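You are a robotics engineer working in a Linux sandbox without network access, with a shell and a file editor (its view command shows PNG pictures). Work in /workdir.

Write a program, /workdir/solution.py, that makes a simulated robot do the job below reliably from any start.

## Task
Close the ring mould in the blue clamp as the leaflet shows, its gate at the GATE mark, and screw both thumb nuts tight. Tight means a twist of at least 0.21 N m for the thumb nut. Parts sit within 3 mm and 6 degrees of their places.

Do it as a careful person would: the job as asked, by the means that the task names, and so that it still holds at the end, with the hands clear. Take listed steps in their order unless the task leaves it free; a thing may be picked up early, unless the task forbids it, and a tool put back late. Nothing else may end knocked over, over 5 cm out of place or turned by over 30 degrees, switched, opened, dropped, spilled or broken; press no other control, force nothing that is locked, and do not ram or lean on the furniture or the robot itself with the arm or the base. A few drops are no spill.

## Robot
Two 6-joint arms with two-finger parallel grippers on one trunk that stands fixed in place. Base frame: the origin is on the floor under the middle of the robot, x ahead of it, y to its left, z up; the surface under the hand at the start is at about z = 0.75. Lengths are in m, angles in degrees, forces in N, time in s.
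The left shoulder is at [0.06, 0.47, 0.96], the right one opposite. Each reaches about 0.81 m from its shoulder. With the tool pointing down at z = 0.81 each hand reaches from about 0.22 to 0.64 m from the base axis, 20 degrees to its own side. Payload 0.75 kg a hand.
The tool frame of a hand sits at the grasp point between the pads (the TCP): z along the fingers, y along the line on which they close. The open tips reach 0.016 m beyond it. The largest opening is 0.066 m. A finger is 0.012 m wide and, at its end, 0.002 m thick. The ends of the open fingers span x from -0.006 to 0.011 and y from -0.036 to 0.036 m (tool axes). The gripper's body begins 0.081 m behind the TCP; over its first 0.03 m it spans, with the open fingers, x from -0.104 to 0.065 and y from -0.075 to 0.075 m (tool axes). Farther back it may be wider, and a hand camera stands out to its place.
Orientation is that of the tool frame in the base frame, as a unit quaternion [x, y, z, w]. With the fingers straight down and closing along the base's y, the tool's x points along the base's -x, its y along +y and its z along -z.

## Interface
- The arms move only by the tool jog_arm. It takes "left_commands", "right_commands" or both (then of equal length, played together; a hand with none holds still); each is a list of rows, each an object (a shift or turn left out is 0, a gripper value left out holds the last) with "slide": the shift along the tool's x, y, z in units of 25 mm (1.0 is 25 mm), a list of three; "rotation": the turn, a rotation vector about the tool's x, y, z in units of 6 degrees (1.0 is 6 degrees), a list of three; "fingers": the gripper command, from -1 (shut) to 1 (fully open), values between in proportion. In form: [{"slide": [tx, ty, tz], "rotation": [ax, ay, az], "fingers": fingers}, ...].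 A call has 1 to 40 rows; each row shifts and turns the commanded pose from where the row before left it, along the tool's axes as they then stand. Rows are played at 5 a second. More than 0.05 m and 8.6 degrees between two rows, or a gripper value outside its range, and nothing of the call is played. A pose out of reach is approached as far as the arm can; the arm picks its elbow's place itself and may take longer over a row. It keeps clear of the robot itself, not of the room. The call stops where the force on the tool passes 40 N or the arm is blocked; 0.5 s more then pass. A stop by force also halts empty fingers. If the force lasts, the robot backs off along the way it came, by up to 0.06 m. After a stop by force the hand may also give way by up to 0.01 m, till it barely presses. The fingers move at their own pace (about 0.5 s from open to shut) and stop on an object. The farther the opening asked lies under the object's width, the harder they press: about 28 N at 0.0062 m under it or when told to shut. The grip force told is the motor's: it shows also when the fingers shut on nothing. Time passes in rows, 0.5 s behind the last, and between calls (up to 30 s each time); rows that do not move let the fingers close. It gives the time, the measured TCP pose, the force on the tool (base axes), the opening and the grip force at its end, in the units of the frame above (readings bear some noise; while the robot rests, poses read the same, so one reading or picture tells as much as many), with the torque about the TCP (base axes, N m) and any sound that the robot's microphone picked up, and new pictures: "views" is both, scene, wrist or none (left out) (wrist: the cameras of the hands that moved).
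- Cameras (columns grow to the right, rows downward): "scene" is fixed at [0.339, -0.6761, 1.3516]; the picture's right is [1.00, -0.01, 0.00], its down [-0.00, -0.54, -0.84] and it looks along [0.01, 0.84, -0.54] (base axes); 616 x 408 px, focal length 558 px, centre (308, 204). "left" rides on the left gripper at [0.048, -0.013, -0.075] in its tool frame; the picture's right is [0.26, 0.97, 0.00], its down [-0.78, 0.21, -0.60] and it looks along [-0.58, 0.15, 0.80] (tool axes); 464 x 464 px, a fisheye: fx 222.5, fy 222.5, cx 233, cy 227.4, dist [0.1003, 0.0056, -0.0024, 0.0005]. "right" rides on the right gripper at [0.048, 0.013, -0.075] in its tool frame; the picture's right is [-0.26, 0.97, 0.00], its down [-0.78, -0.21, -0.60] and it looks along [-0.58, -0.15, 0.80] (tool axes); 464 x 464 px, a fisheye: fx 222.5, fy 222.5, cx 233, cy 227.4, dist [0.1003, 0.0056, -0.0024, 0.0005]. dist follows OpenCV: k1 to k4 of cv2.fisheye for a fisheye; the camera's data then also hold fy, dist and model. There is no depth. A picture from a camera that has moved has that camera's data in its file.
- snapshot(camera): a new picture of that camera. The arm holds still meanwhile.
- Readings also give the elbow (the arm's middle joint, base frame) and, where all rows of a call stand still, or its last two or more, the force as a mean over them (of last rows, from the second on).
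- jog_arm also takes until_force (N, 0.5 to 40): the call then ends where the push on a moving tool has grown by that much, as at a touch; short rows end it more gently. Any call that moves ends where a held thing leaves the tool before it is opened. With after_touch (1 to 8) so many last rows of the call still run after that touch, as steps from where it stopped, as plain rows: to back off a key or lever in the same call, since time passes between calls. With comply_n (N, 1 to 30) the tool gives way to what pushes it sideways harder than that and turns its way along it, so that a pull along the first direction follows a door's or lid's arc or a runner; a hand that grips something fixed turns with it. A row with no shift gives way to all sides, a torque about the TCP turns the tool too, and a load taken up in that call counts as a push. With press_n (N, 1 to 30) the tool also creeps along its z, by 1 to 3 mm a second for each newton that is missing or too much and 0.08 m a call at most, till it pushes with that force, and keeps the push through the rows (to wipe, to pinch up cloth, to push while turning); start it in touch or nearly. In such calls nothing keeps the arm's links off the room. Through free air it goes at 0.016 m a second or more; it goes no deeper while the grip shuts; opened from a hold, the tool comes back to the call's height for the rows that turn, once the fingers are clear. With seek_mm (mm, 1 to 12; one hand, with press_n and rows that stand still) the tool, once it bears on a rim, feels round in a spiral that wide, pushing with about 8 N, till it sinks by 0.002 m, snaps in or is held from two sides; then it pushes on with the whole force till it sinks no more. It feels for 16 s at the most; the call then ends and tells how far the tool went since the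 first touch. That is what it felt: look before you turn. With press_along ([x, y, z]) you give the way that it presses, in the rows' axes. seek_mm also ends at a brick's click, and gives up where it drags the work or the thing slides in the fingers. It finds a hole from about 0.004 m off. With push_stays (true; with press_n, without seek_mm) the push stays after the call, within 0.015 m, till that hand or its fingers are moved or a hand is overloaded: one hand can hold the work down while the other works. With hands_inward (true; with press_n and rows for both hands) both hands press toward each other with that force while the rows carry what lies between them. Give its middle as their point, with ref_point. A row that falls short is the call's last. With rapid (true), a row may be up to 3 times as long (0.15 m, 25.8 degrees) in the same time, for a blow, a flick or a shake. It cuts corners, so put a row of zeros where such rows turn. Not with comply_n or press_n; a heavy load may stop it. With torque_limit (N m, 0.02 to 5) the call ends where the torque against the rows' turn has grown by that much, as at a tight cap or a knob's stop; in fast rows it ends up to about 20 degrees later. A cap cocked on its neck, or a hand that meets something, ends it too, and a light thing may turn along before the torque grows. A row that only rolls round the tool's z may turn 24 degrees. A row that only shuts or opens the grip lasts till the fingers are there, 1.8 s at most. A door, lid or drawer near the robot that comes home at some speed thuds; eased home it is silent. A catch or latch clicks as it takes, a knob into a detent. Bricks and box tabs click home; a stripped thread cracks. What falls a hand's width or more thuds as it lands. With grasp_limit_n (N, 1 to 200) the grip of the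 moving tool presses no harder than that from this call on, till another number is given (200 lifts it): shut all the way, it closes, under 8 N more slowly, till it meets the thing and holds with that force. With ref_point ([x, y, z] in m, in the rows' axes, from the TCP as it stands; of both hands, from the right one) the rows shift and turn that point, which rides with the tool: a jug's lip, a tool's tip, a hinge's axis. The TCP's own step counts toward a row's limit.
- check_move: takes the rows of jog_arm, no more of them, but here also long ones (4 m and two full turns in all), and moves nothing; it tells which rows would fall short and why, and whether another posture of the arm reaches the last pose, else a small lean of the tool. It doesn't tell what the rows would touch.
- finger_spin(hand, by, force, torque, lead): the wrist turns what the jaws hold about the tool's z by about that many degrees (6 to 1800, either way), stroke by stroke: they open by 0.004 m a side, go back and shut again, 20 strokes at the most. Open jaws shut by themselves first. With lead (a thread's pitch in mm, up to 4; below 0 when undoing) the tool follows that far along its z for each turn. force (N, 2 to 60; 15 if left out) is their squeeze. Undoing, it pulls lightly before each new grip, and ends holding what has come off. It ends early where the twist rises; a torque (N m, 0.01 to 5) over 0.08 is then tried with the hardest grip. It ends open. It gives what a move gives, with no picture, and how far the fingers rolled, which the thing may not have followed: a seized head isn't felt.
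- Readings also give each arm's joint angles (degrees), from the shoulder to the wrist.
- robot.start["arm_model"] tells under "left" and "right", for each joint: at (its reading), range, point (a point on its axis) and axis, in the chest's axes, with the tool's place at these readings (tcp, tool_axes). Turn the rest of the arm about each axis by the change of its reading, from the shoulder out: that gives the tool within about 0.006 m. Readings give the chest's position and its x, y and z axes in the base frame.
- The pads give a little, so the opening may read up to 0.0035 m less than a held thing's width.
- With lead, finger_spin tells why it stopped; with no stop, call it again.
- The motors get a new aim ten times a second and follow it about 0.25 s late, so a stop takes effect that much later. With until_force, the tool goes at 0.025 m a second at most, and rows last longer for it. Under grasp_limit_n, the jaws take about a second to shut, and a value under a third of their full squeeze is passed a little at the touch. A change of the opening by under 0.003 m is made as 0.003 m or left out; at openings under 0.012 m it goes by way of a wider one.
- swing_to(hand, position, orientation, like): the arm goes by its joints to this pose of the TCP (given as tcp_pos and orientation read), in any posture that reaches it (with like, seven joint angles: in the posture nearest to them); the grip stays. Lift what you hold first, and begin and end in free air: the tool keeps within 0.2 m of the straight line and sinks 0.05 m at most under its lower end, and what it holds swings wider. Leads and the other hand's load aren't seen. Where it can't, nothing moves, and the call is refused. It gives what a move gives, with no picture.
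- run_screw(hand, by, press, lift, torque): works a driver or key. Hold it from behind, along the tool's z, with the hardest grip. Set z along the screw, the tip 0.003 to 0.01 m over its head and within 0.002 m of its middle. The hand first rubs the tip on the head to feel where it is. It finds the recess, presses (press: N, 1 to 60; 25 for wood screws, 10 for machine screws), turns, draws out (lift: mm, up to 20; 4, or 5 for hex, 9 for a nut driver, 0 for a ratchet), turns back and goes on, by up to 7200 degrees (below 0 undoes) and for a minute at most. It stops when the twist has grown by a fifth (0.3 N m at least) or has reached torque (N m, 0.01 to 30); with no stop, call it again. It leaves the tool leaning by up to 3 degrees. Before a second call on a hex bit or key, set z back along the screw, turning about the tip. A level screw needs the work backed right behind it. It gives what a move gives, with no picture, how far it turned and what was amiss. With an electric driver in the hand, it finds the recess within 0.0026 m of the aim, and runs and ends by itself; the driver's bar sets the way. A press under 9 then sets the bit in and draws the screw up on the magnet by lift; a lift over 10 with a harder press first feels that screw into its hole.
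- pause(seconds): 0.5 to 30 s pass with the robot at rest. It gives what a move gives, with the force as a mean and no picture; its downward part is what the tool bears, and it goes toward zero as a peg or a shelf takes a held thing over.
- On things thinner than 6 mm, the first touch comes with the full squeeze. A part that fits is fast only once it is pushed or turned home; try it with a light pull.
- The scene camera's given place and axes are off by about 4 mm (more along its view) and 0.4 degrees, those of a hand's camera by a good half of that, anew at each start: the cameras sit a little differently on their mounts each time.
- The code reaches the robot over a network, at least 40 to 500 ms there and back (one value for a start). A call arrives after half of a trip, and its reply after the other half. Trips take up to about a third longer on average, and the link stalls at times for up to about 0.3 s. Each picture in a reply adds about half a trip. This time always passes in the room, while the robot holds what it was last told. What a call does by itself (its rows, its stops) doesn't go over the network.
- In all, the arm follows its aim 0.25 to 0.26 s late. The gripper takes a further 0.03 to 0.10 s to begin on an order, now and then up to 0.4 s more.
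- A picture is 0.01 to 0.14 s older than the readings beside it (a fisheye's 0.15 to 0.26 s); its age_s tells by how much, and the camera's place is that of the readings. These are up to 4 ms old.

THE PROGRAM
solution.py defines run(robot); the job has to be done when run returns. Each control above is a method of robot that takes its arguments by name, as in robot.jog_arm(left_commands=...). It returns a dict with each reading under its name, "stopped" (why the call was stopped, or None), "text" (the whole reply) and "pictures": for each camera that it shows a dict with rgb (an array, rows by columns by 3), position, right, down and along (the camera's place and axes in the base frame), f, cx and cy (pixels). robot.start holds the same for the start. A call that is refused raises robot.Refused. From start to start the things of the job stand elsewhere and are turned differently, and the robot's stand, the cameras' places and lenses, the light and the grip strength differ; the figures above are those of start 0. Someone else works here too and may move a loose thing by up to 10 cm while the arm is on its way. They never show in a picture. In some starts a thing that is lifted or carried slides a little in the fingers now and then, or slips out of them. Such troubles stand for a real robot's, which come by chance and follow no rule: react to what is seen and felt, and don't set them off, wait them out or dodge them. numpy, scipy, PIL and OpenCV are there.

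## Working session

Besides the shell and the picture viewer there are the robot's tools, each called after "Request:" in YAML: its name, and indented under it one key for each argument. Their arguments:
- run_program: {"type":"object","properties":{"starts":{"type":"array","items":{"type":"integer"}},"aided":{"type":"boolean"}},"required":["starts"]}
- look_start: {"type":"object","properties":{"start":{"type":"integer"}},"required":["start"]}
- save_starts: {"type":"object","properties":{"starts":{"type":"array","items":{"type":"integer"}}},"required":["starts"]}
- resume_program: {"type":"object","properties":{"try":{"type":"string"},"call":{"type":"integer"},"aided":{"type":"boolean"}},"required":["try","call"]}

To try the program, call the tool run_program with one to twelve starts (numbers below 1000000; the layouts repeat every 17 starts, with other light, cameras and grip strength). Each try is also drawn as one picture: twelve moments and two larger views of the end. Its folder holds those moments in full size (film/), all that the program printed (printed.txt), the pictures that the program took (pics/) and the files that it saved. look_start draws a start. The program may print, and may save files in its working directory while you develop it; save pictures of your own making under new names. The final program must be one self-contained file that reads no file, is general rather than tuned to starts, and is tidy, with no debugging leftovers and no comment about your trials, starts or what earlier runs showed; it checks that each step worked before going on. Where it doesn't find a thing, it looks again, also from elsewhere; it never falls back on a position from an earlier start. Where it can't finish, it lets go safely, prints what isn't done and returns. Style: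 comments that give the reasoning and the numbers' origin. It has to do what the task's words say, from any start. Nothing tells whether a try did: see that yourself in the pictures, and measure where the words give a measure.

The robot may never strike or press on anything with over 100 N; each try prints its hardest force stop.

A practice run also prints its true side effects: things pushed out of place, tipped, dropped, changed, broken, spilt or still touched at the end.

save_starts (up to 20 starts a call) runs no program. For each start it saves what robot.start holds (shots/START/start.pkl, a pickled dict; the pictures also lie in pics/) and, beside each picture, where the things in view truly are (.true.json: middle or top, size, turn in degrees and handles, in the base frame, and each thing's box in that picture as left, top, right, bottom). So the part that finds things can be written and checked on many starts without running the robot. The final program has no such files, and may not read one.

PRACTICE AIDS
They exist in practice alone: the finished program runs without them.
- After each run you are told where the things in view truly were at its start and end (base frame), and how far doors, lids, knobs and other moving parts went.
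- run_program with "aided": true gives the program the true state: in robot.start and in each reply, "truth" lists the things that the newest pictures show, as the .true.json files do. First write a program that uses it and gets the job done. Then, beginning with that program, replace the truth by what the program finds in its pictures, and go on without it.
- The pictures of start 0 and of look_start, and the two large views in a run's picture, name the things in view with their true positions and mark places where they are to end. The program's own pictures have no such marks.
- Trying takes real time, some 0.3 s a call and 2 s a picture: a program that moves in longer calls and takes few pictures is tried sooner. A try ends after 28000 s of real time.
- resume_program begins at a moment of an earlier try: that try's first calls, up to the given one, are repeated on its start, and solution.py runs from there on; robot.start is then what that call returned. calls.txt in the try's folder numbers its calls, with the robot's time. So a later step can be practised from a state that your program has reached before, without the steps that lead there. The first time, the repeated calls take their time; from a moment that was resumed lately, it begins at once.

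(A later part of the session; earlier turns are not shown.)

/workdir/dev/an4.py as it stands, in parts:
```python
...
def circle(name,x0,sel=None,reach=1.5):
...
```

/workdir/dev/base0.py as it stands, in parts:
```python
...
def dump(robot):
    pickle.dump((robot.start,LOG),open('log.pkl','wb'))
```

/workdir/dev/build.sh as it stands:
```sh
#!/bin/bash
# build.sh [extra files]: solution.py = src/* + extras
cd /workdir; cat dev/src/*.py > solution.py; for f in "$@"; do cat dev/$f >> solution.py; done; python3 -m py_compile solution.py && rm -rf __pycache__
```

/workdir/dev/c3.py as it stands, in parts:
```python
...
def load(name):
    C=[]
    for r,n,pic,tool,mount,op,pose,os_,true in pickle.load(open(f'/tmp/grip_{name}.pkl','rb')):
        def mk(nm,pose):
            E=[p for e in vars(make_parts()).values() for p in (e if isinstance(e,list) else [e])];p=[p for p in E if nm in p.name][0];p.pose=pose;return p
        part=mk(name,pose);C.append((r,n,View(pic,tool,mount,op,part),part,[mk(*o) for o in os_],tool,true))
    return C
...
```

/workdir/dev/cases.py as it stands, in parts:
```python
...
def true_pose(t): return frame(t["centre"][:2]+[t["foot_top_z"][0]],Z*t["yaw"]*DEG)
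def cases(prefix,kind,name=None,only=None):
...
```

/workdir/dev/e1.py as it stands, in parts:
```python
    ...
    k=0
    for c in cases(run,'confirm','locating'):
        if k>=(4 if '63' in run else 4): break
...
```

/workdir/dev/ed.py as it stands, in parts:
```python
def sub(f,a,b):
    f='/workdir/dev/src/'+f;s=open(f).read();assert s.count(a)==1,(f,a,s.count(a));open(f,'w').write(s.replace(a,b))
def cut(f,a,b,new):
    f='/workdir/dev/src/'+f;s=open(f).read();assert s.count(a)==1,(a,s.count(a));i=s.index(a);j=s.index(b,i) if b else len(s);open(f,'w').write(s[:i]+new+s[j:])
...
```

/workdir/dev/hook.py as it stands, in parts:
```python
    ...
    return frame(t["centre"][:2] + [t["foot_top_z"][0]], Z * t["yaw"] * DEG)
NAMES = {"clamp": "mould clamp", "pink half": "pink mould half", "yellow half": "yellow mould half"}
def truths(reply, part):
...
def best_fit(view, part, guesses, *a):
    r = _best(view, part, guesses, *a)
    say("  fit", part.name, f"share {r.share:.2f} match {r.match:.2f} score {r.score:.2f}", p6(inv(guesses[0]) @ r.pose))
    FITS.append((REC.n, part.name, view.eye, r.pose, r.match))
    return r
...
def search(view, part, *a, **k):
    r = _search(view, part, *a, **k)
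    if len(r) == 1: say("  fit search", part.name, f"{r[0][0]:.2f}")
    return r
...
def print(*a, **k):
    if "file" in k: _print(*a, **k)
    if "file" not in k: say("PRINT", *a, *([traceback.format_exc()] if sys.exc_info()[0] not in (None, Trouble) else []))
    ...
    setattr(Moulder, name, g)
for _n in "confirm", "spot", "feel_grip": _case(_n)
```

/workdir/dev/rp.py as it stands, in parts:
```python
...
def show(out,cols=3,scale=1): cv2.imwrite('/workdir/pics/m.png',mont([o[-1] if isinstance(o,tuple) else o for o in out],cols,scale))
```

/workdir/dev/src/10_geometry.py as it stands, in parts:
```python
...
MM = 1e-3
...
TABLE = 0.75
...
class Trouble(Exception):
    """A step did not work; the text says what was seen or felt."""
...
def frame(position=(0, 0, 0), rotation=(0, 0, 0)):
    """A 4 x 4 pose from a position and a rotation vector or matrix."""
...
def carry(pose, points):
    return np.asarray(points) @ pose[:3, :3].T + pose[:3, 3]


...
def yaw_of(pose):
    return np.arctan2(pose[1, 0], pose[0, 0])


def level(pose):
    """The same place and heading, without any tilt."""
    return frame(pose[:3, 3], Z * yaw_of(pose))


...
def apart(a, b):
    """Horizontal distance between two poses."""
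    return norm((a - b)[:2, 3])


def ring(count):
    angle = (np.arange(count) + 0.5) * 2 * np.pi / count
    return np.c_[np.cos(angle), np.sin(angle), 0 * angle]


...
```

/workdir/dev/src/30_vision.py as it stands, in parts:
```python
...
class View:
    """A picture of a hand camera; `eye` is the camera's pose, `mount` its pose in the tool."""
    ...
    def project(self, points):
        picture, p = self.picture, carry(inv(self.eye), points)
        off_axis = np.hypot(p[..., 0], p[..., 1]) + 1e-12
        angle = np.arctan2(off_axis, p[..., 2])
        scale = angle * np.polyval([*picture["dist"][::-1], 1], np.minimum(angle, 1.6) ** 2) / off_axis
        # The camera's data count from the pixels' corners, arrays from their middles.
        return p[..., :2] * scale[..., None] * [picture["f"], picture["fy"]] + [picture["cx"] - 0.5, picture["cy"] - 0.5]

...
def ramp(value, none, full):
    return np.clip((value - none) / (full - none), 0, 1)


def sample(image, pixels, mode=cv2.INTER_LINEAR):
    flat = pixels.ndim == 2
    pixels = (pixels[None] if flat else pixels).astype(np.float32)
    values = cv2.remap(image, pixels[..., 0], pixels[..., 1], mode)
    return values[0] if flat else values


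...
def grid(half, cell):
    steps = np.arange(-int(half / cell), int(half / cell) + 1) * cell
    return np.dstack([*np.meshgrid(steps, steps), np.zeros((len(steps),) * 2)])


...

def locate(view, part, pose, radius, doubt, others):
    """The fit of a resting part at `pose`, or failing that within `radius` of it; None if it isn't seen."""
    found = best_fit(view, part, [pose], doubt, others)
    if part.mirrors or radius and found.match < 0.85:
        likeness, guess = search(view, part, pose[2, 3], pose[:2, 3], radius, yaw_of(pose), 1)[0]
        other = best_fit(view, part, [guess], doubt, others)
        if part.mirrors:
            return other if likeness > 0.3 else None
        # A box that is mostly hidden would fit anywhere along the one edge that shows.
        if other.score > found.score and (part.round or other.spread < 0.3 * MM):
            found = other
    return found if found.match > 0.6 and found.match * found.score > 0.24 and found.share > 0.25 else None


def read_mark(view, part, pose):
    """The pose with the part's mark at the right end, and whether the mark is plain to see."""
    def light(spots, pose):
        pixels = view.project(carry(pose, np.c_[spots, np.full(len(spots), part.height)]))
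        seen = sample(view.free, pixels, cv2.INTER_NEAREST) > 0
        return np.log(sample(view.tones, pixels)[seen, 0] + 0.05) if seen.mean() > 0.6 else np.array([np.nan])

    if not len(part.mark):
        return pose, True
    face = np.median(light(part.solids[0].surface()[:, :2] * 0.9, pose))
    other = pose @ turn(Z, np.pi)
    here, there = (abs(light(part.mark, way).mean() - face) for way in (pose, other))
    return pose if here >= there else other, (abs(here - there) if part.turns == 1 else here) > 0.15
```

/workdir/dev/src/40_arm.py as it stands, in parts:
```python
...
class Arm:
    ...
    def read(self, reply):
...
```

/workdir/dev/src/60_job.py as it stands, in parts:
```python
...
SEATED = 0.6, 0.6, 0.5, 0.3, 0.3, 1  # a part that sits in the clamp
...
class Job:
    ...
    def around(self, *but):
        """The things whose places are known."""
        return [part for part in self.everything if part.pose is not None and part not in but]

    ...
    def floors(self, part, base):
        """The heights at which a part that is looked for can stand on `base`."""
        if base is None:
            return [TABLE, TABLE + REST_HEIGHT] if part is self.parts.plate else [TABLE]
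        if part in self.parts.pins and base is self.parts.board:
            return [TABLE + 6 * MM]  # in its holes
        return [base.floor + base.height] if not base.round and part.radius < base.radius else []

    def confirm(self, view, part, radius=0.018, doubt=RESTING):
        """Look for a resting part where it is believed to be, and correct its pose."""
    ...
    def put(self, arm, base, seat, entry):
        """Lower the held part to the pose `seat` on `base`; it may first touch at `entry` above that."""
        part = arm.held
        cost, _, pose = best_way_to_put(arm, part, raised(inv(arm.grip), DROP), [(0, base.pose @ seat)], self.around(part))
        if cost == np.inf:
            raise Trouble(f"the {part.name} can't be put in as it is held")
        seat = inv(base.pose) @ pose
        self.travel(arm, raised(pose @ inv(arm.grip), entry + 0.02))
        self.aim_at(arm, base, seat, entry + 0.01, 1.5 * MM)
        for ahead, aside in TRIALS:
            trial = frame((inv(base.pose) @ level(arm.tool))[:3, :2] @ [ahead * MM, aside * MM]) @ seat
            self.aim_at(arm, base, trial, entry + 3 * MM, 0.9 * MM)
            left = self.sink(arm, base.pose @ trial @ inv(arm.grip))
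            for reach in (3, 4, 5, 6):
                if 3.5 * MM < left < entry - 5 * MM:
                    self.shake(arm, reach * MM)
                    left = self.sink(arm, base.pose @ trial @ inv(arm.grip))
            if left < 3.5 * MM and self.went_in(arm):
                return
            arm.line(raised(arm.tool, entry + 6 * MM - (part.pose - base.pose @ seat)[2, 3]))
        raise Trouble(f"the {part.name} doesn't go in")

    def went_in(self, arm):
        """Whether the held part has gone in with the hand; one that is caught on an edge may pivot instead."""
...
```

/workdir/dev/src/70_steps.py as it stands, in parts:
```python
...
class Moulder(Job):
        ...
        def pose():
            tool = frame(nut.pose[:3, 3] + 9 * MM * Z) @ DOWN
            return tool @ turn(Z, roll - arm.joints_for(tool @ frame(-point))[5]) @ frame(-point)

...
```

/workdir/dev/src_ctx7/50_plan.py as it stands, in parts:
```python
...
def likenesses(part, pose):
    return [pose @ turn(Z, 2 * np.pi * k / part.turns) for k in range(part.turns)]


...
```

View /workdir/pics/m.png

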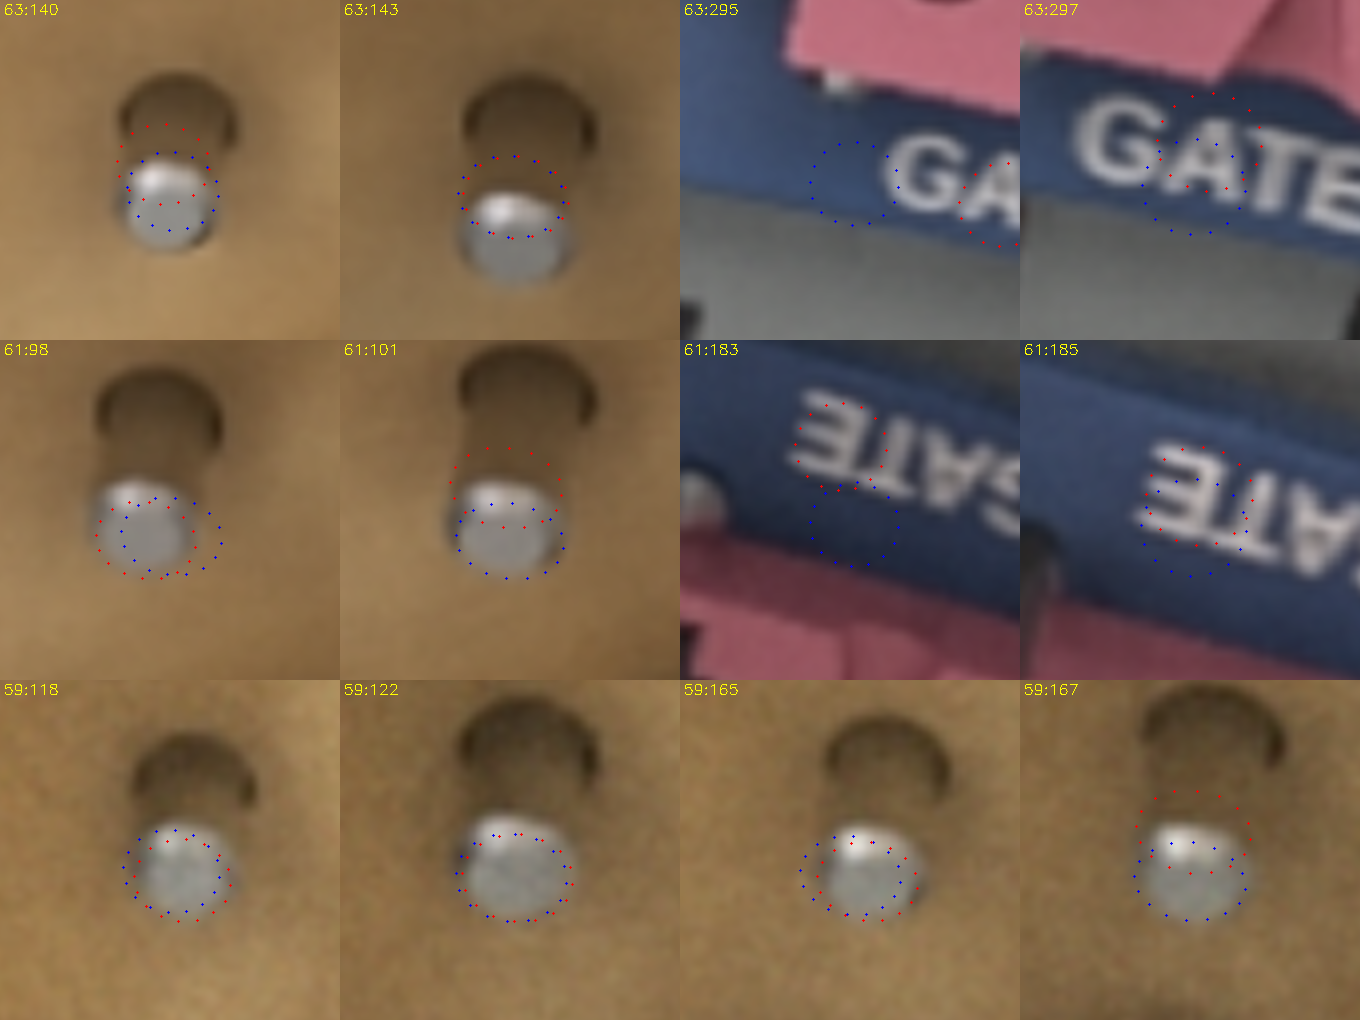

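```bash
cd /workdir; grep -h "PRINT Trouble" runs/03[57]*/dev.log runs/04[3-7]*/dev.log | sed 's/.*Trouble: //' | cut -c1-70 | sort | uniq -c | sort -rn; ls runs/*/cases.pkl | wc -l; cat > dev/e2.py <<'E'
"""pin-on-board views, with the true place of the pin as the board's fit gives it"""
from cases import *
D=[]
for d in sorted(glob.glob('/workdir/runs/*/cases.pkl')):
    nm=d.split('/')[-2]
    for c in cases(nm,'confirm','locating'):
        job,part=c.job,c.part;b=job.parts.board
        tb=[t for t in c.all or [] if 'board' in t['name']]
        if part.base is not b or not tb or not c.truth or not job.confirm(c.view,b): continue
        tb=min(likenesses(b,true_pose(tb[0])),key=lambda p:norm(p-b.pose));tb[2,3]=TABLE
        ts=[carry(b.pose@inv(tb),t['centre']) for t in c.truth];t=min(ts,key=lambda t:norm(t[:2]-part.pose[:2,3]))
        if norm(t[:2]-part.pose[:2,3])>.02: continue
        flat=level(inv(b.pose)@part.pose);flat[2,3]=part.floor-b.floor
        v=c.view
        D.append(dict(run=nm,n=c.n,side=c.arm.side,pic=v.picture,tool=v.tool,mount=v.mount,op=v.opening,pose=b.pose@flat,true=t,radius=(c.args or [.018])[0],
           state=[(None if p.pose is None else p.pose.copy()) for p in job.everything],idx=job.everything.index(part)))
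print(len(D));pickle.dump(D,open('/tmp/pins_board.pkl','wb'))
E
cd dev && time python3 e2.py
```

```text
     22 the fingers aren't closed on the locating pin
     12 the locating pin isn't where it was seen
     12 not found: locating pin
     10 the clamp isn't where it was seen
      9 the yellow half doesn't go in
      9 the pressure plate has left the fingers
      5 there is no way to take the pressure plate to its place
      5 the locating pin isn't seen in its place
      3 the yellow half isn't where it was seen
      3 the spacer isn't where it was seen
      3 the pink half isn't where it was seen
      3 not found: brass core
      2 the thumb nut isn't where it was seen
      2 the thumb nut has left the fingers
      2 the spacer has pivoted in the fingers
      2 the left arm doesn't get to where it is needed
      2 the brass core isn't where it was seen
      1 the yellow half has left the fingers
      1 the pink half has left the fingers
      1 the locating pin doesn't go in
      1 the left hand's views of the clamp don't agree
      1 the left arm was stopped: stopped in row 1 (left hand): the held thing
      1 the fingers aren't closed on the pressure plate
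      1 the fingers aren't closed on the pink half
      1 the brass core isn't seen in its place
      1 the brass core has pivoted in the fingers
      1 the brass core can't be put in as it is held
      1 not found: clamp
59Traceback (most recent call last):
  File "/workdir/dev/e2.py", line 6, in <module>
    for c in cases(nm,'confirm','locating'):
             ~~~~~^^^^^^^^^^^^^^^^^^^^^^^^^
  File "/workdir/dev/cases.py", line 11, in cases
    job=Moulder(SimpleNamespace(start=start));E=job.everything
  File "/workdir/dev/src/60_job.py", line 33, in __init__
    self.left, self.right = Arm(robot, "left"), Arm(robot, "right")
                                                ~~~^^^^^^^^^^^^^^^^
  File "/workdir/dev/src/40_arm.py", line 32, in __init__
    picture = robot.start["pictures"][side]
              ~~~~~~~~~~~~~~~~~~~~~~~^^^^^^
KeyError: 'right'

real	0m14.430s
user	0m13.323s
sys	0m0.615s
```

```bash
cd /workdir; grep -l "has left the fingers" runs/03[57]*/dev.log runs/04[3-7]*/dev.log | while read f; do echo $f $(grep "has left the fingers" $f | cut -c1-60| sed 's/PRINT Trouble: the//; s/has left.*//'); done; cd dev; sed -i "s|^        job=Moulder(SimpleNamespace(start=start));E=job.everything|        if base: continue\n&|" cases.py; time python3 e2.py
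```

```text
runs/035_start19/dev.log [417] thumb nut
runs/035_start21/dev.log [543] pressure plate
runs/035_start22/dev.log [548] thumb nut
runs/037_start25/dev.log [158] pink half
runs/037_start31/dev.log [288] pressure plate
runs/037_start32/dev.log [642] yellow half
runs/037_start34/dev.log [306] pressure plate
runs/043_start40/dev.log [274] pressure plate
runs/043_start44/dev.log [377] pressure plate [405] pressure plate [439] pressure plate
runs/046_start52/dev.log [326] pressure plate
runs/047_start56/dev.log [389] pressure plate
206
real	0m32.652s
user	0m30.769s
sys	0m1.497s
```

```bash
cd /workdir/dev; cat > e3.py <<'E'
from cases import *
D=pickle.load(open('/tmp/pins_board.pkl','rb'))
start=pickle.load(open('/workdir/runs/047_start55/rec.pkl','rb'))[0];job=Moulder(SimpleNamespace(start=start));ST=(3,3,.1,.1,.1,1)
def cur(v,part,pose,rad):
    f=locate(v,part,pose,rad,ST,job.around());return f and f.pose
def multi(v,part,pose,rad,k=(0,2)):
    like,gs=search(v,part,pose[2,3],pose[:2,3],rad,0,1)[0]
    away=(gs-v.eye)[:3,3]*[1,1,0];away/=norm(away)
    return best_fit(v,part,[frame(away*s*MM)@gs for s in k],ST,job.around()).pose
def blob(v,part,pose,rad,h=19.3):
    like,gs=search(v,part,pose[2,3],pose[:2,3],rad,0,1)[0]
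    cell=.25*MM;P=grid(9*MM,cell);c=gs[:3,3]+h*MM*Z
    for _ in range(3):
        t=sample(v.tones,v.project(P+c));ch=norm(t[...,1:],axis=2)/(t[...,0]+.1);r=norm(P,axis=2)
        lo,hi=np.median(ch[r<2*MM]),np.median(ch[(r>6.5*MM)&(r<9*MM)])
        w=ramp(ch,lo+.7*(hi-lo),lo+.3*(hi-lo))*(r<6.5*MM);c=c+(w[...,None]*P).sum((0,1))/w.sum()
    return frame(c-h*MM*Z)
EST=dict(cur=cur,multi=multi,multi3=lambda *a:multi(*a,k=(0,1.5,3)),blob=blob)
R=[]
for d in D:
    for p,s in zip(job.everything,d['state']):p.pose=s
    part=job.everything[d['idx']];v=View(d['pic'],d['tool'],d['mount'],d['op'])
    away=(d['true']-v.eye[:3,3]);el=np.degrees(np.arctan2(norm(away[:2]),-away[2]));dist=norm(away);away[2]=0;away/=norm(away);ax=np.array([away,np.cross(Z,away)])
    row=[el,dist/MM]
    for k,f in EST.items():
        p=f(v,part,d['pose'],d['radius']);row+=list(ax@(p[:3,3]-d['true'])/MM) if p is not None else [np.nan]*2
    R.append(row)
R=np.array(R);np.save('/tmp/e3.npy',R)
for i,k in enumerate(EST):
    e=R[:,2+2*i:4+2*i];m=np.nanmedian(e,0);n=norm(e-m,axis=1)
    print(k,'nan',np.isnan(n).sum(),'med',m,'sd',np.nanstd(e,0),'>1:',(n>1).sum(),'>1.5:',(n>1.5).sum(),'>2.5',(n>2.5).sum())
    for a,b in (0,20),(20,30),(30,40),(40,50),(50,90):
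        s=(R[:,0]>=a)&(R[:,0]<b)
        if s.any():print('   ',a,b,s.sum(),np.nanmedian(e[s],0),np.nanstd(e[s],0))
E
time python3 e3.py
```

```text
cur nan 0 med [ 0.12 -0.13] sd [1.27 0.72] >1: 66 >1.5: 34 >2.5 16
    0 20 52 [ 0.06 -0.04] [0.68 0.84]
    20 30 91 [ 0.17 -0.09] [1.04 0.59]
    30 40 48 [ 0.21 -0.4 ] [1.48 0.68]
    40 50 15 [-0.67 -0.42] [2.15 0.73]
multi nan 0 med [ 0.2  -0.12] sd [0.6 0.7] >1: 50 >1.5: 20 >2.5 1
    0 20 52 [ 0.07 -0.07] [0.71 0.82]
    20 30 91 [ 0.26 -0.07] [0.62 0.57]
    30 40 48 [ 0.28 -0.35] [0.42 0.63]
    40 50 15 [ 0.09 -0.44] [0.4  0.81]
multi3 nan 0 med [ 0.2  -0.12] sd [0.6 0.7] >1: 52 >1.5: 20 >2.5 1
    0 20 52 [ 0.09 -0.05] [0.72 0.83]
    20 30 91 [ 0.24 -0.07] [0.62 0.57]
    30 40 48 [ 0.29 -0.35] [0.42 0.62]
    40 50 15 [ 0.11 -0.37] [0.43 0.74]
blob nan 0 med [-0.55 -0.19] sd [0.58 0.6 ] >1: 42 >1.5: 12 >2.5 0
    0 20 52 [-0.7  -0.11] [0.67 0.64]
    20 30 91 [-0.5  -0.16] [0.61 0.54]
    30 40 48 [-0.49 -0.32] [0.41 0.58]
    40 50 15 [-0.66 -0.15] [0.32 0.66]
real	0m23.997s
user	0m23.510s
sys	0m0.139s
```

```bash
cd /workdir/dev; cat > e4.py <<'E'
exec(open('/workdir/dev/e3.py').read().split('EST=')[0])
R=np.load('/tmp/e3.npy');d=R[:,4:6]-R[:,8:10];d-=np.median(d,0);n=norm(d,axis=1);print(d.std(0),np.sort(n)[-15:])
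T=[]
for i in np.argsort(-n)[:12]:
    q=D[i]
    for p,s in zip(job.everything,q['state']):p.pose=s
    part=job.everything[q['idx']];v=View(q['pic'],q['tool'],q['mount'],q['op'])
    z=8;im=cv2.resize(v.picture['rgb'][:,:,::-1],None,fx=z,fy=z,interpolation=cv2.INTER_CUBIC)
    for pose,col in (blob(v,part,q['pose'],q['radius']),(255,0,0)),(multi(v,part,q['pose'],q['radius']),(0,0,255)):
        for u in v.project(carry(pose,ring(24)*3.5*MM+19.5*MM*Z)): cv2.circle(im,tuple(int(v) for v in (u+.5)*z),1,col,-1)
    cc=np.clip((v.project(carry(pose,[0,0,.017]))*z).astype(int),130,9999)
    t=im[cc[1]-130:cc[1]+130,cc[0]-130:cc[0]+130].copy();cv2.putText(t,f"{q['run'][-2:]}:{q['n']} {R[i,4:6].round(1)} {R[i,8:10].round(1)}",(3,14),0,.4,(0,255,255),1);T.append(t)
show(T,4)
E
python3 e4.py
```

```text
[0.19 0.26] [0.53 0.54 0.56 0.56 0.58 0.65 0.77 0.82 0.87 0.92 0.96 0.96 0.97 0.99 1.88]
```

View /workdir/pics/m.png

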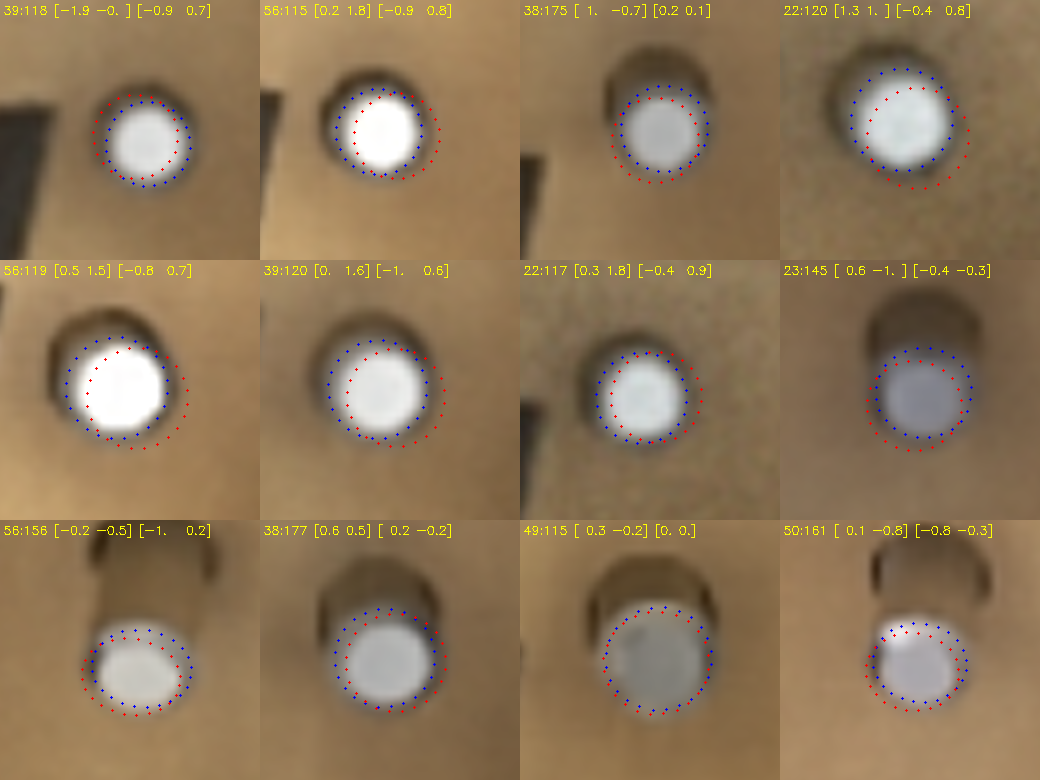

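```bash
cd /workdir/dev; cat > e5.py <<'E'
exec(open('/workdir/dev/e3.py').read().split('EST=')[0])
EST=dict(rec=None,multi=multi,blob=blob,blob18=lambda *a:blob(*a,h=18))
R=[]
for d in sorted(glob.glob('/workdir/runs/*/cases.pkl')):
    nm=d.split('/')[-2];takes=[];F=pickle.load(open(d.replace('cases','rec'),'rb'))[2]
    for c in cases(nm,'confirm','locating'):
        if c.args and c.args[0]==0.006 and c.arm.side=='left' and c.result:
            job,part=c.job,c.part;a=[f[3] for f in F if f[0]==c.n and f[1]=='locating pin'][-1]
            on=part.base is job.parts.board and job.confirm(c.view,part.base)
            if part.base is not None and not on: continue
            ground=part.base.pose if on else np.eye(4);flat=level(inv(ground)@part.pose);flat[2,3]=part.floor-(TABLE if on else 0)
            delta=[((f(c.view,part,ground@flat,.006) if f and (on or f is multi) else a)-a)[:3,3]@level(c.arm.tool)[:3,:3]/MM for f in EST.values()]
            takes.append((c.n,np.array(delta),on,np.degrees(np.arccos(-c.arm.tool[2,2]))))
    seen=set()
    for c in cases(nm,'feel_grip','locating'):
        job=c.job;t=[k for k in takes if k[0]<c.n]
        if not t or t[-1][0] in seen or c.n-t[-1][0]>25 or c.arm.side!='left' or apart(c.part.pose,job.parts.clamp.pose)>.07: continue
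        t=t[-1];seen.add(t[0]);tp=min(c.truth,key=lambda t:norm(t['centre']-c.arm.tool[:3,3]));tk=[t for t in c.all if t['name']=='pink mould half'][0]
        job.confirm(c.view,job.parts.clamp);pink=job.parts.pink;job.confirm(c.view,pink,0,SEATED)
        e=(carry(c.part.pose,[0,0,.01])-carry(pink.pose@inv(true_pose(tk)),tp['centre']))@level(c.arm.tool)[:3,:3]/MM
        R.append([t[3],t[2],int(nm[:3]),*(e+t[1])[:,0],e[1],e[2]])
R=np.array(R,float);np.save('/tmp/e5.npy',R)
for lab,m in ('board',R[:,1]>0),('table',R[:,1]==0),('lean<5',(R[:,0]<5)&(R[:,1]>0)),('lean 10',(abs(R[:,0]-10)<5)&(R[:,1]>0)),('lean 20',(abs(R[:,0]-20)<5)&(R[:,1]>0)),('lean>25',(R[:,0]>25)&(R[:,1]>0)),('new',R[:,2]>45):
    print(lab,m.sum(),list(EST),'y z','med',np.median(R[m,3:],0),'sd',R[m,3:].std(0))
print(np.sort(R[R[:,1]>0,5]).round(1));print(np.sort(R[R[:,1]==0,4]).round(1))
E
time python3 e5.py
```

```text
board 93 ['rec', 'multi', 'blob', 'blob18'] y z med [ 0.26 -0.18  0.49 -0.27  0.01 -0.68] sd [1.11 0.66 0.68 0.74 0.46 1.04]
table 5 ['rec', 'multi', 'blob', 'blob18'] y z med [ 0.54 -0.33  0.54  0.54 -0.09 -0.8 ] sd [0.29 0.46 0.29 0.29 0.28 0.27]
lean<5 29 ['rec', 'multi', 'blob', 'blob18'] y z med [ 0.08 -0.19  0.43 -0.07  0.11 -1.22] sd [0.85 0.65 0.69 0.68 0.41 1.18]
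lean 10 31 ['rec', 'multi', 'blob', 'blob18'] y z med [ 0.45 -0.16  0.48 -0.25  0.03 -0.41] sd [0.81 0.56 0.63 0.57 0.54 0.99]
lean 20 18 ['rec', 'multi', 'blob', 'blob18'] y z med [ 0.33 -0.33  0.21 -0.67 -0.11 -0.72] sd [1.13 0.69 0.67 0.82 0.4  0.76]
lean>25 15 ['rec', 'multi', 'blob', 'blob18'] y z med [ 0.71  0.08  0.72 -0.64  0.01 -0.45] sd [1.72 0.8  0.76 0.74 0.41 0.91]
new 42 ['rec', 'multi', 'blob', 'blob18'] y z med [-0.17 -0.23  0.41 -0.48 -0.01 -0.35] sd [1.21 0.62 0.66 0.7  0.48 0.7 ]
[-1.  -0.9 -0.9 -0.6 -0.6 -0.5 -0.5 -0.4 -0.3 -0.3 -0.3 -0.2 -0.2 -0.1 -0.1 -0.1 -0.1 -0.1 -0.   0.   0.1  0.1  0.1  0.1  0.1  0.1  0.1  0.2  0.2  0.2  0.2  0.2  0.2  0.3  0.3  0.3  0.3  0.3  0.3
  0.3  0.4  0.4  0.4  0.4  0.4  0.5  0.5  0.5  0.5  0.5  0.6  0.6  0.6  0.6  0.7  0.7  0.7  0.7  0.8  0.8  0.8  0.8  0.9  0.9  0.9  1.   1.   1.1  1.1  1.1  1.1  1.1  1.2  1.2  1.2  1.2  1.2  1.2
  1.3  1.3  1.3  1.3  1.4  1.5  1.5  1.5  1.6  1.6  1.7  1.7  1.8  2.1  2.3]
[-1.  -0.4 -0.3 -0.1  0.4]
real	1m3.711s
user	1m1.040s
sys	0m1.933s
```

```bash
cd /workdir; cat > dev/e6.py <<'E'
import re,glob,collections
A=collections.defaultdict(list)
for f in sorted(glob.glob('/workdir/runs/04[367]*/dev.log')):
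    name=None;seq=[]
    for l in open(f):
        m=re.search(r'===== (\d+) (.*) t=',l)
        if m:
            if seq:A[name].append(' '.join(seq))
            name=m[2];seq=[]
        m=re.search(r'sink left (\S+)',l)
        if m:seq.append(f'{float(m[1]):.1f}')
        if 'Trouble' in l: seq.append('T')
        if '] take ' in l and seq: seq.append('/')
    if seq:A[name].append(' '.join(seq))
for k,v in A.items():print(k,':',' | '.join(v))
E
python3 dev/e6.py
```

```text
putting in a pink half : 0.5 | 0.3 | -0.4 | 0.3 | 0.3 | 0.3 | 0.4 | 0.4 | 0.4 | 1.4 | 0.5 | 0.5 | T / 0.7 | 0.8 | 0.6 | 0.5 | 0.7 | T / 0.6 | 0.6 | 0.1 | 0.1 | 0.3 | 0.1 | 0.5 | 0.7 | 0.2 | 1.1 | 0.5 | 0.1 | 0.6 | 0.3 | T / 0.7
putting in a locating pin : -1.5 | 6.4 6.6 6.3 6.5 6.3 -2.1 | -1.7 | 6.7 5.7 -1.9 | -1.9 | -3.2 | 5.6 -2.0 | -2.4 | -1.8 | 8.1 7.7 7.2 7.8 7.2 7.6 7.0 7.5 6.9 7.4 -1.7 | -2.0 | -2.2 | -0.8 | -1.2 | 8.9 8.8 8.8 8.8 8.6 8.8 8.8 8.5 8.7 9.0 -0.1 | 9.0 8.7 -0.3 | -1.0 | -1.0 / -0.7 | -1.6 | -0.0 / -1.8 | -0.6 | -1.5 | -0.6 | 0.2 | 0.1 | -1.2 | -1.1 | -0.3 | -0.5 | -0.9 | -0.1 | -0.9 | -0.7 | -1.4 | -0.9 | -1.3 | -1.9 | -2.1 | -1.0 | -0.8 | -0.9 | -0.9 | -0.9 | -0.6 | -0.9 | -2.5 | -0.8 | -0.1 | 8.8 -0.4 | 7.8 7.5 7.5 7.3 7.5 7.4 6.9 7.4 6.7 7.2 4.9 1.0 T / 10.7 -1.7 T / T / T / T / T / T / T T T | -0.5 | -0.7 / -0.7 | 5.4 3.9 3.4 T / T / T / T / T / T / T / T T T | -1.8 | -0.6 | 8.1 8.0 7.8 8.0 7.7 8.0 8.0 7.6 8.1 8.2 7.1 9.3 T 1.6 / T / T / T / T / T / T / T T T | -0.4 | -1.4 | 8.1 -0.8 | -0.4 | -1.1 | -0.9
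putting in a brass core : 0.1 | -0.1 | 1.7 | 3.5 3.2 | -0.1 / 8.0 -0.4 T T T T | 0.0 | -0.1 | T / 0.3 | -0.1 / 0.3 | -1.1 / T / 1.6 | 0.5 | -1.7 / 0.5 | 0.3 | -0.8 | 1.0 | 0.2 | 0.2 | -0.4 | 0.1 | 0.3 | 1.4 | -0.3 / 0.1 | 1.2 | 0.2 | -0.7 / -0.7 | -1.3 | -0.8 | -1.3 | 7.5 7.2 7.8 0.7
putting in a yellow half : 0.1 | -0.1 | -0.0 | T / 0.4 | 9.6 8.0 7.9 8.2 7.5 8.1 7.9 8.2 8.0 7.8 8.0 10.4 T 0.1 / 7.5 10.7 7.6 8.0 7.7 10.6 7.9 10.1 10.3 8.2 8.5 7.6 T 0.1 / 7.2 10.4 11.2 7.9 8.0 7.8 7.8 8.0 9.9 8.2 9.9 7.8 T 0.3 / 9.3 9.3 7.4 10.4 7.7 9.7 7.8 11.1 10.6 8.5 10.0 7.6 T -0.1 / 9.7 9.1 7.4 8.5 7.9 10.4 7.7 11.1 10.6 8.0 9.3 8.8 T T T | -0.6 | -0.3 | 9.7 9.6 10.7 -0.1 | -0.6 | -0.2 | 0.1 | 0.4 | 0.6 | T / 0.1 | -0.4 | -0.2 | -0.3 | 0.0 | -0.2 | -0.1 | 0.1 | 10.2 9.3 9.7 10.4 -0.8 | -0.3 | -0.3 | T / -0.0 | -1.1 | 10.5 10.6 11.5 0.3 | -0.6 | 0.3
putting in a pressure plate : -0.3 / -0.5 | 0.3 | 0.8 / 14.5 14.4 14.3 -0.1 | 0.2 / -0.6 | -2.0 / T / T / 30.8 14.2 14.0 13.8 13.4 -1.4 | 14.9 14.8 -0.6 | 0.2 / -0.4 | -0.8 / -0.9 | 1.9 / T / T / T / 0.2 | 0.0 | -1.4 / -0.3 | 0.3 | 14.7 1.1 | 0.3 | -0.3 / -0.3 | 0.2 / -0.3 | T / -0.2 | 0.5 | 0.5 / -0.0 | 0.3 / -0.7 | -0.6 / T T / 0.2 | -1.7 / -0.9 | 14.6 14.4 14.3 -0.6 | -0.3 / -0.8 | -0.3 | 1.4 | 0.0 | 0.5
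putting in a spacer : 7.1 7.0 -2.2 | -0.2 / -2.4 | -2.6 | 22.7 6.5 6.3 -2.3 | -2.8 | -2.2 | -4.1 | 23.6 23.3 7.5 7.3 7.3 7.3 7.5 23.5 23.3 23.3 -2.1 | -2.1 | -2.0 | 5.6 -2.1 | -2.3 | -0.2 / -2.6 | -2.1 | -0.5 / -2.1 | T / -0.5 / -2.2 | -0.6 / -3.0 | -0.2 / -2.8 | -3.4 T 3.2 / -2.9 | -2.3 | 6.5 6.4 -2.9 | -2.1 / -2.7 | -2.3 | -2.4 | -3.7 | -2.4 | 6.4 -2.3 | 7.0 7.0 -2.3 | -2.6 T -0.3 / 6.1 -2.4 | 24.4 22.8 -2.5 | -3.9 | 5.9 5.9 -2.4 | -2.1 | 0.1 / 6.3 -2.8 | 6.4 -2.8 | -2.5 | 6.4 -2.8 | 6.3 6.4 -2.6 | -3.5 | 23.6 23.3 -2.1 | -2.8 | -0.5 / -2.1 | -2.1 | 6.0 -2.2 | 22.8 6.5 6.5 6.5 -2.5 | -2.2 | -0.8 / -3.3 | -1.3 / -2.7 | -2.2 | -2.5 | -2.1 | -3.0 | -3.3 | -2.3 | -2.3 | -3.1
putting in a thumb nut : 0.2 / 1.0 | 0.3 / 1.4 | 0.4 / 0.9 | 0.4 / 1.2 | 1.1 | 1.4 / 1.7 | 1.4 / 0.9 | 1.3 / 1.2 | -0.6 / 0.9 | 5.7 0.8 | -0.6 / 1.6 | -1.3 / 0.8 | 0.6 / 1.6 | 0.5 / T 0.5 / 1.2 | 0.3 / 1.2 | 0.2 / 1.2 | 0.5 / 0.6 | 0.6 / 5.7 5.6 6.3 5.8 1.4 | -0.2 | 0.4 / -0.1 | -1.2 / 1.5 | -1.2 / 1.0 | -1.1 / 1.8 | 0.1 / 1.3 | 1.0 | 0.1 / 0.5 | 1.0 / T / 0.9 | 1.1 | 0.2 / 5.5 5.1 1.3 | 0.0 / 0.8 | -0.1 / 0.5 | 0.1 / 1.3 | 0.8 / 0.8 | 0.2 / 0.6 | 0.1 / 1.1 | 0.1 / 1.1 | 0.8 | 0.7 / 1.8 | 1.2 / 1.0 | 1.3 / T / 1.0 | 0.1 / 5.3 0.9 | 0.1 / 0.6 | -0.8 / 0.9 | 1.1 | -0.2 / 4.9 5.8 1.1 | -0.1 / 1.0 | -0.5 / 1.3 | -0.3 / 0.7 | 1.2 / 1.1 | 1.3 | -1.0 / 1.0 | -0.6 / -0.2 | -0.6 / 0.9 | 5.8 0.7 | 1.5 | 0.7 / 2.2
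finding the parts : T
```

```bash
cd /workdir/dev; cp -r src src_ctx8; cat > /tmp/p.py <<'E'
import sys;sys.path.insert(0,'/workdir/dev')
from ed import *
cut(V,'def locate(','def read_mark(','''def locate(view, part, pose, radius, doubt, others):
    """The fit of a resting part at `pose`, or failing that within `radius` of it; None if it isn't seen."""
    def best_place():
        return search(view, part, pose[2, 3], pose[:2, 3], radius, yaw_of(pose), 1)[0]

    if part.mirrors:
        # A glint on the near side of the chamfer draws the search up to 2 mm toward the eye.
        likeness, guess = best_place()
        away = (guess - view.eye)[:3, 3] * [1, 1, 0]
        guesses = [guess, frame(2 * MM * away / norm(away)) @ guess]
        return best_fit(view, part, guesses, doubt, others) if likeness > 0.3 else None
    found = best_fit(view, part, [pose], doubt, others)
    if radius and found.match < 0.85:
        other = best_fit(view, part, [best_place()[1]], doubt, others)
        # A box that is mostly hidden would fit anywhere along the one edge that shows.
        if other.score > found.score and (part.round or other.spread < 0.3 * MM):
            found = other
    return found if found.match > 0.6 and found.match * found.score > 0.24 and found.share > 0.25 else None


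''')
sub(J,'''        if part in self.parts.pins and base is self.parts.board:
            return [TABLE + 6 * MM]  # in its holes
''','''        if part.mirrors and base is self.parts.board:
            return [TABLE + 6 * MM]  # in its holes
        if part.mirrors and base is self.parts.clamp:
            return []  # the white lettering there would pass for a pin
''')
sub(J,'''                if 3.5 * MM < left < entry - 5 * MM:
''','''                if 3.5 * MM < left < entry - 10 * MM:  # over the stud's tip, but not down
''')
sub(J,'''            if left < 3.5 * MM and self.went_in(arm):
                return
''','''            if part.mirrors and 0.7 * MM < left < entry / 2:  # neither on the rim nor down, and it can't be seen
                raise Trouble(f"the {part.name} has slid in the fingers")
            if left < 3.5 * MM and self.went_in(arm):
                return
''')
E
python3 /tmp/p.py; cat ed.py; sed -n '/^def locate/,/^def read_mark/p' src/30_vision.py | tail -8; sed -n '/\[291\] take/,/\[311\] PRINT/p' ../runs/047_start63/dev.log | cut -c1-150 | head -30; sed -n '/\[389\] PRINT/,+14p' ../runs/047_start56/dev.log | cut -c1-200
```

```text
def sub(f,a,b):
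    f='/workdir/dev/src/'+f;s=open(f).read();assert s.count(a)==1,(f,a,s.count(a));open(f,'w').write(s.replace(a,b))
def cut(f,a,b,new):
    f='/workdir/dev/src/'+f;s=open(f).read();assert s.count(a)==1,(a,s.count(a));i=s.index(a);j=s.index(b,i) if b else len(s);open(f,'w').write(s[:i]+new+s[j:])
G,P,V,A,PL,J,S='10_geometry.py 20_parts.py 30_vision.py 40_arm.py 50_plan.py 60_job.py 70_steps.py'.split()
        other = best_fit(view, part, [best_place()[1]], doubt, others)
        # A box that is mostly hidden would fit anywhere along the one edge that shows.
        if other.score > found.score and (part.round or other.spread < 0.3 * MM):
            found = other
    return found if found.match > 0.6 and found.match * found.score > 0.24 and found.share > 0.25 else None


def read_mark(view, part, pose):
[291] take locating pin left cost 1.8 lean 0 [-50.23  66.71  40.72   1.57  73.62  24.73]
[293] line l err [-0.7   0.53 -0.51  0.47  0.22  0.2 ] F None bias [ 0.05 -0.91  1.12 -0.23 -0.67  0.25]
[294] fingers 20.0 -> 19.7
[295]   fit clamp share 0.84 match 1.00 score 0.97 [ 0.84  0.37  0.74 -0.04 -0.08 -0.04]
[295]   fit locating pin share 1.00 match 0.42 score 0.41 [ 0.35 -0.71  0.    0.   -0.    0.  ]
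[295]   fit search locating pin 0.83
[295]   fit locating pin share 1.00 match 0.75 score 0.64 [ 1.68  0.55  0.   -0.    0.   -0.  ]
[296] line l err [ 0.74  0.88 -0.    0.12 -0.19  0.28] F None bias [ 0.07 -0.95  1.19 -0.14 -0.72  0.13]
[296] settle True [0.78 0.91 0.  ]
[297]   fit clamp share 0.76 match 1.00 score 0.97 [-0.04  0.18  0.78  0.02  0.07 -0.04]
[297]   fit locating pin share 1.00 match 0.62 score 0.49 [ 0.38 -0.35  0.    0.    0.    0.  ]
[297]   fit search locating pin 0.83
[297]   fit locating pin share 1.00 match 0.69 score 0.54 [-0.5  -0.51 -0.    0.   -0.    0.  ]
[298] line l err [-0.18  1.79 -0.67  0.24  0.02  0.05] F None bias [ 0.09 -1.02  1.41 -0.07 -0.77  0.13]
[299] line l err [-0.34  0.52 -0.44  0.15  0.16  0.14] F None bias [ 0.09 -1.02  1.29 -0.08 -0.69  0.08]
[299] settle True [-0.4   0.56 -0.43]
[300] line l err [-0.57  0.62 -3.16  0.31  0.13 -0.03] F None bias [ 0.02 -0.91  1.28 -0.04 -0.69  0.07]
[301] line l err [-0.57  0.55 -3.16  0.25  0.25 -0.19] F None bias [ 0.02 -0.77  1.23 -0.04 -0.65  0.14]
[302] line l err [-0.59  0.67 -3.15  0.16  0.17 -0.03] F None bias [ 0.02 -0.68  1.28 -0.05 -0.7   0.15]
[303] line l err [-0.59  0.76 -2.95  0.19  0.17 -0.03] F None bias [ 0.02 -0.6   1.33 -0.05 -0.74  0.17]
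[304] line l err [-0.59  0.66 -3.05  0.22  0.17 -0.03] F None bias [ 0.01 -0.5   1.36 -0.04 -0.76  0.17]
[305] line l err [-0.59  0.67 -3.05  0.12  0.08 -0.03] F None bias [-0.01 -0.45  1.47 -0.04 -0.88  0.18]
[306] line l err [-0.65  0.65 -3.04  0.03  0.14  0.05] F None bias [-0.01 -0.41  1.61 -0.07 -1.02  0.18]
[307] line l err [-0.64  0.61 -2.95  0.17  0.18  0.05] F None bias [-0.01 -0.33  1.65 -0.08 -1.05  0.16]
[308] line l err [-0.74  0.71 -2.95  0.17  0.18  0.05] F None bias [-0.01 -0.25  1.71 -0.09 -1.1   0.15]
[309] line l err [-0.83  0.6  -2.75  0.2   0.21  0.05] F None bias [-0.03 -0.17  1.75 -0.1  -1.11  0.13]
[310] line l err [-0.84  0.6  -2.77  0.4   0.35  0.04] F None bias [-0.08 -0.    1.61 -0.1  -0.95  0.1 ]
[311] line l err [-0.87  0.66 -2.65  0.19  0.25  0.04] F None bias [-0.08  0.08  1.64 -0.12 -0.95  0.1 ]
[311] PRINT Trouble: the left arm doesn't get to where it is needed
[389] PRINT Trouble: the pressure plate has left the fingers
[390] STOP jog_arm stopped in row 1 (left hand): the held thing left the tool; the commanded pose is now the measured one False
[390] PRINT Trouble: the left arm was stopped: stopped in row 1 (left hand): the held thing left the tool; the commanded pose is now the measured one
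[392] fingers 10.0 -> 9.9
[393] line l err [ 1.86  0.71 -0.32  0.46 -0.34  0.42] F None bias [-0.13 -0.41 -0.17 -0.17  0.1   0.15]
[396]   fit clamp share 0.85 match 0.99 score 0.93 [-0.19 -0.31  0.4   0.12 -0.15  0.05]
[397]   fit clamp share 0.85 match 0.99 score 0.94 [ 0.01  0.03  0.53  0.11 -0.11 -0.03]
[397]   fit search pressure plate -0.00
[397]   fit pressure plate share 0.70 match 0.16 score 0.12 [-3.9  -4.65 -1.16  0.29 -0.02 -0.47]
[397]   fit search pressure plate -0.00
[397]   fit pressure plate share 0.68 match 0.10 score 0.05 [-0.18 -1.91  0.45 -0.87 -1.02 -3.17]
[399]   fit clamp share 0.90 match 1.00 score 0.96 [-0.22 -0.09  0.27  0.02 -0.21 -0.08]
[399]   fit search pressure plate -0.00
[399]   fit pressure plate share 1.00 match 0.25 score 0.20 [ 6.03 -5.05 -0.8   0.9   0.17 -0.17]
[399]   fit search pressure plate -0.00
```

```bash
cd /workdir; dev/build.sh hook.py exp.py; cat dev/sum.py
```

```text
"""one-screen summary of runs: sum.py PREFIX [-v]"""
import sys,glob,re
for d in sorted(glob.glob(f'/workdir/runs/{sys.argv[1]}*')):
    print('##',d.split('/')[-1]);out=''
    for l in open(d+'/dev.log'):
        m=re.match(r'\[(\d+)\] (.*)',l.rstrip())
        if not m: continue
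        n,t=m.groups()
        if t.startswith('====='): out+=f' {t.split()[1]}@{n}:'
        elif t.startswith('take'): w=re.search(r'(left|right) cost (\S+) lean (\d+)',t);out+=f' {w[1][0].upper()}{w[2]}/{w[3]}'
        elif t.startswith('sink'): out+=' s'+f'{float(t.split()[-1]):.1f}'
        elif t.startswith('seated'): out+=' ok' if 'True' in t else ' N'
        elif t.startswith('bites'): out+=' bit' if 'True' in t else ' NOBITE'
        elif t.startswith('settle False'): out+=' ~'
        elif t.startswith("STOP"): out+="R" if t.endswith("None True") else "" if "left the tool" in t else f" !{n} {t[13:70]}!"
        elif t.startswith(("PRINT Trouble","Trace")): out+=f" !{n} {t[15:55]}!"
        elif t.startswith('cpu'): out+=' cpu'+t[3:7]
    print(out.strip())
```

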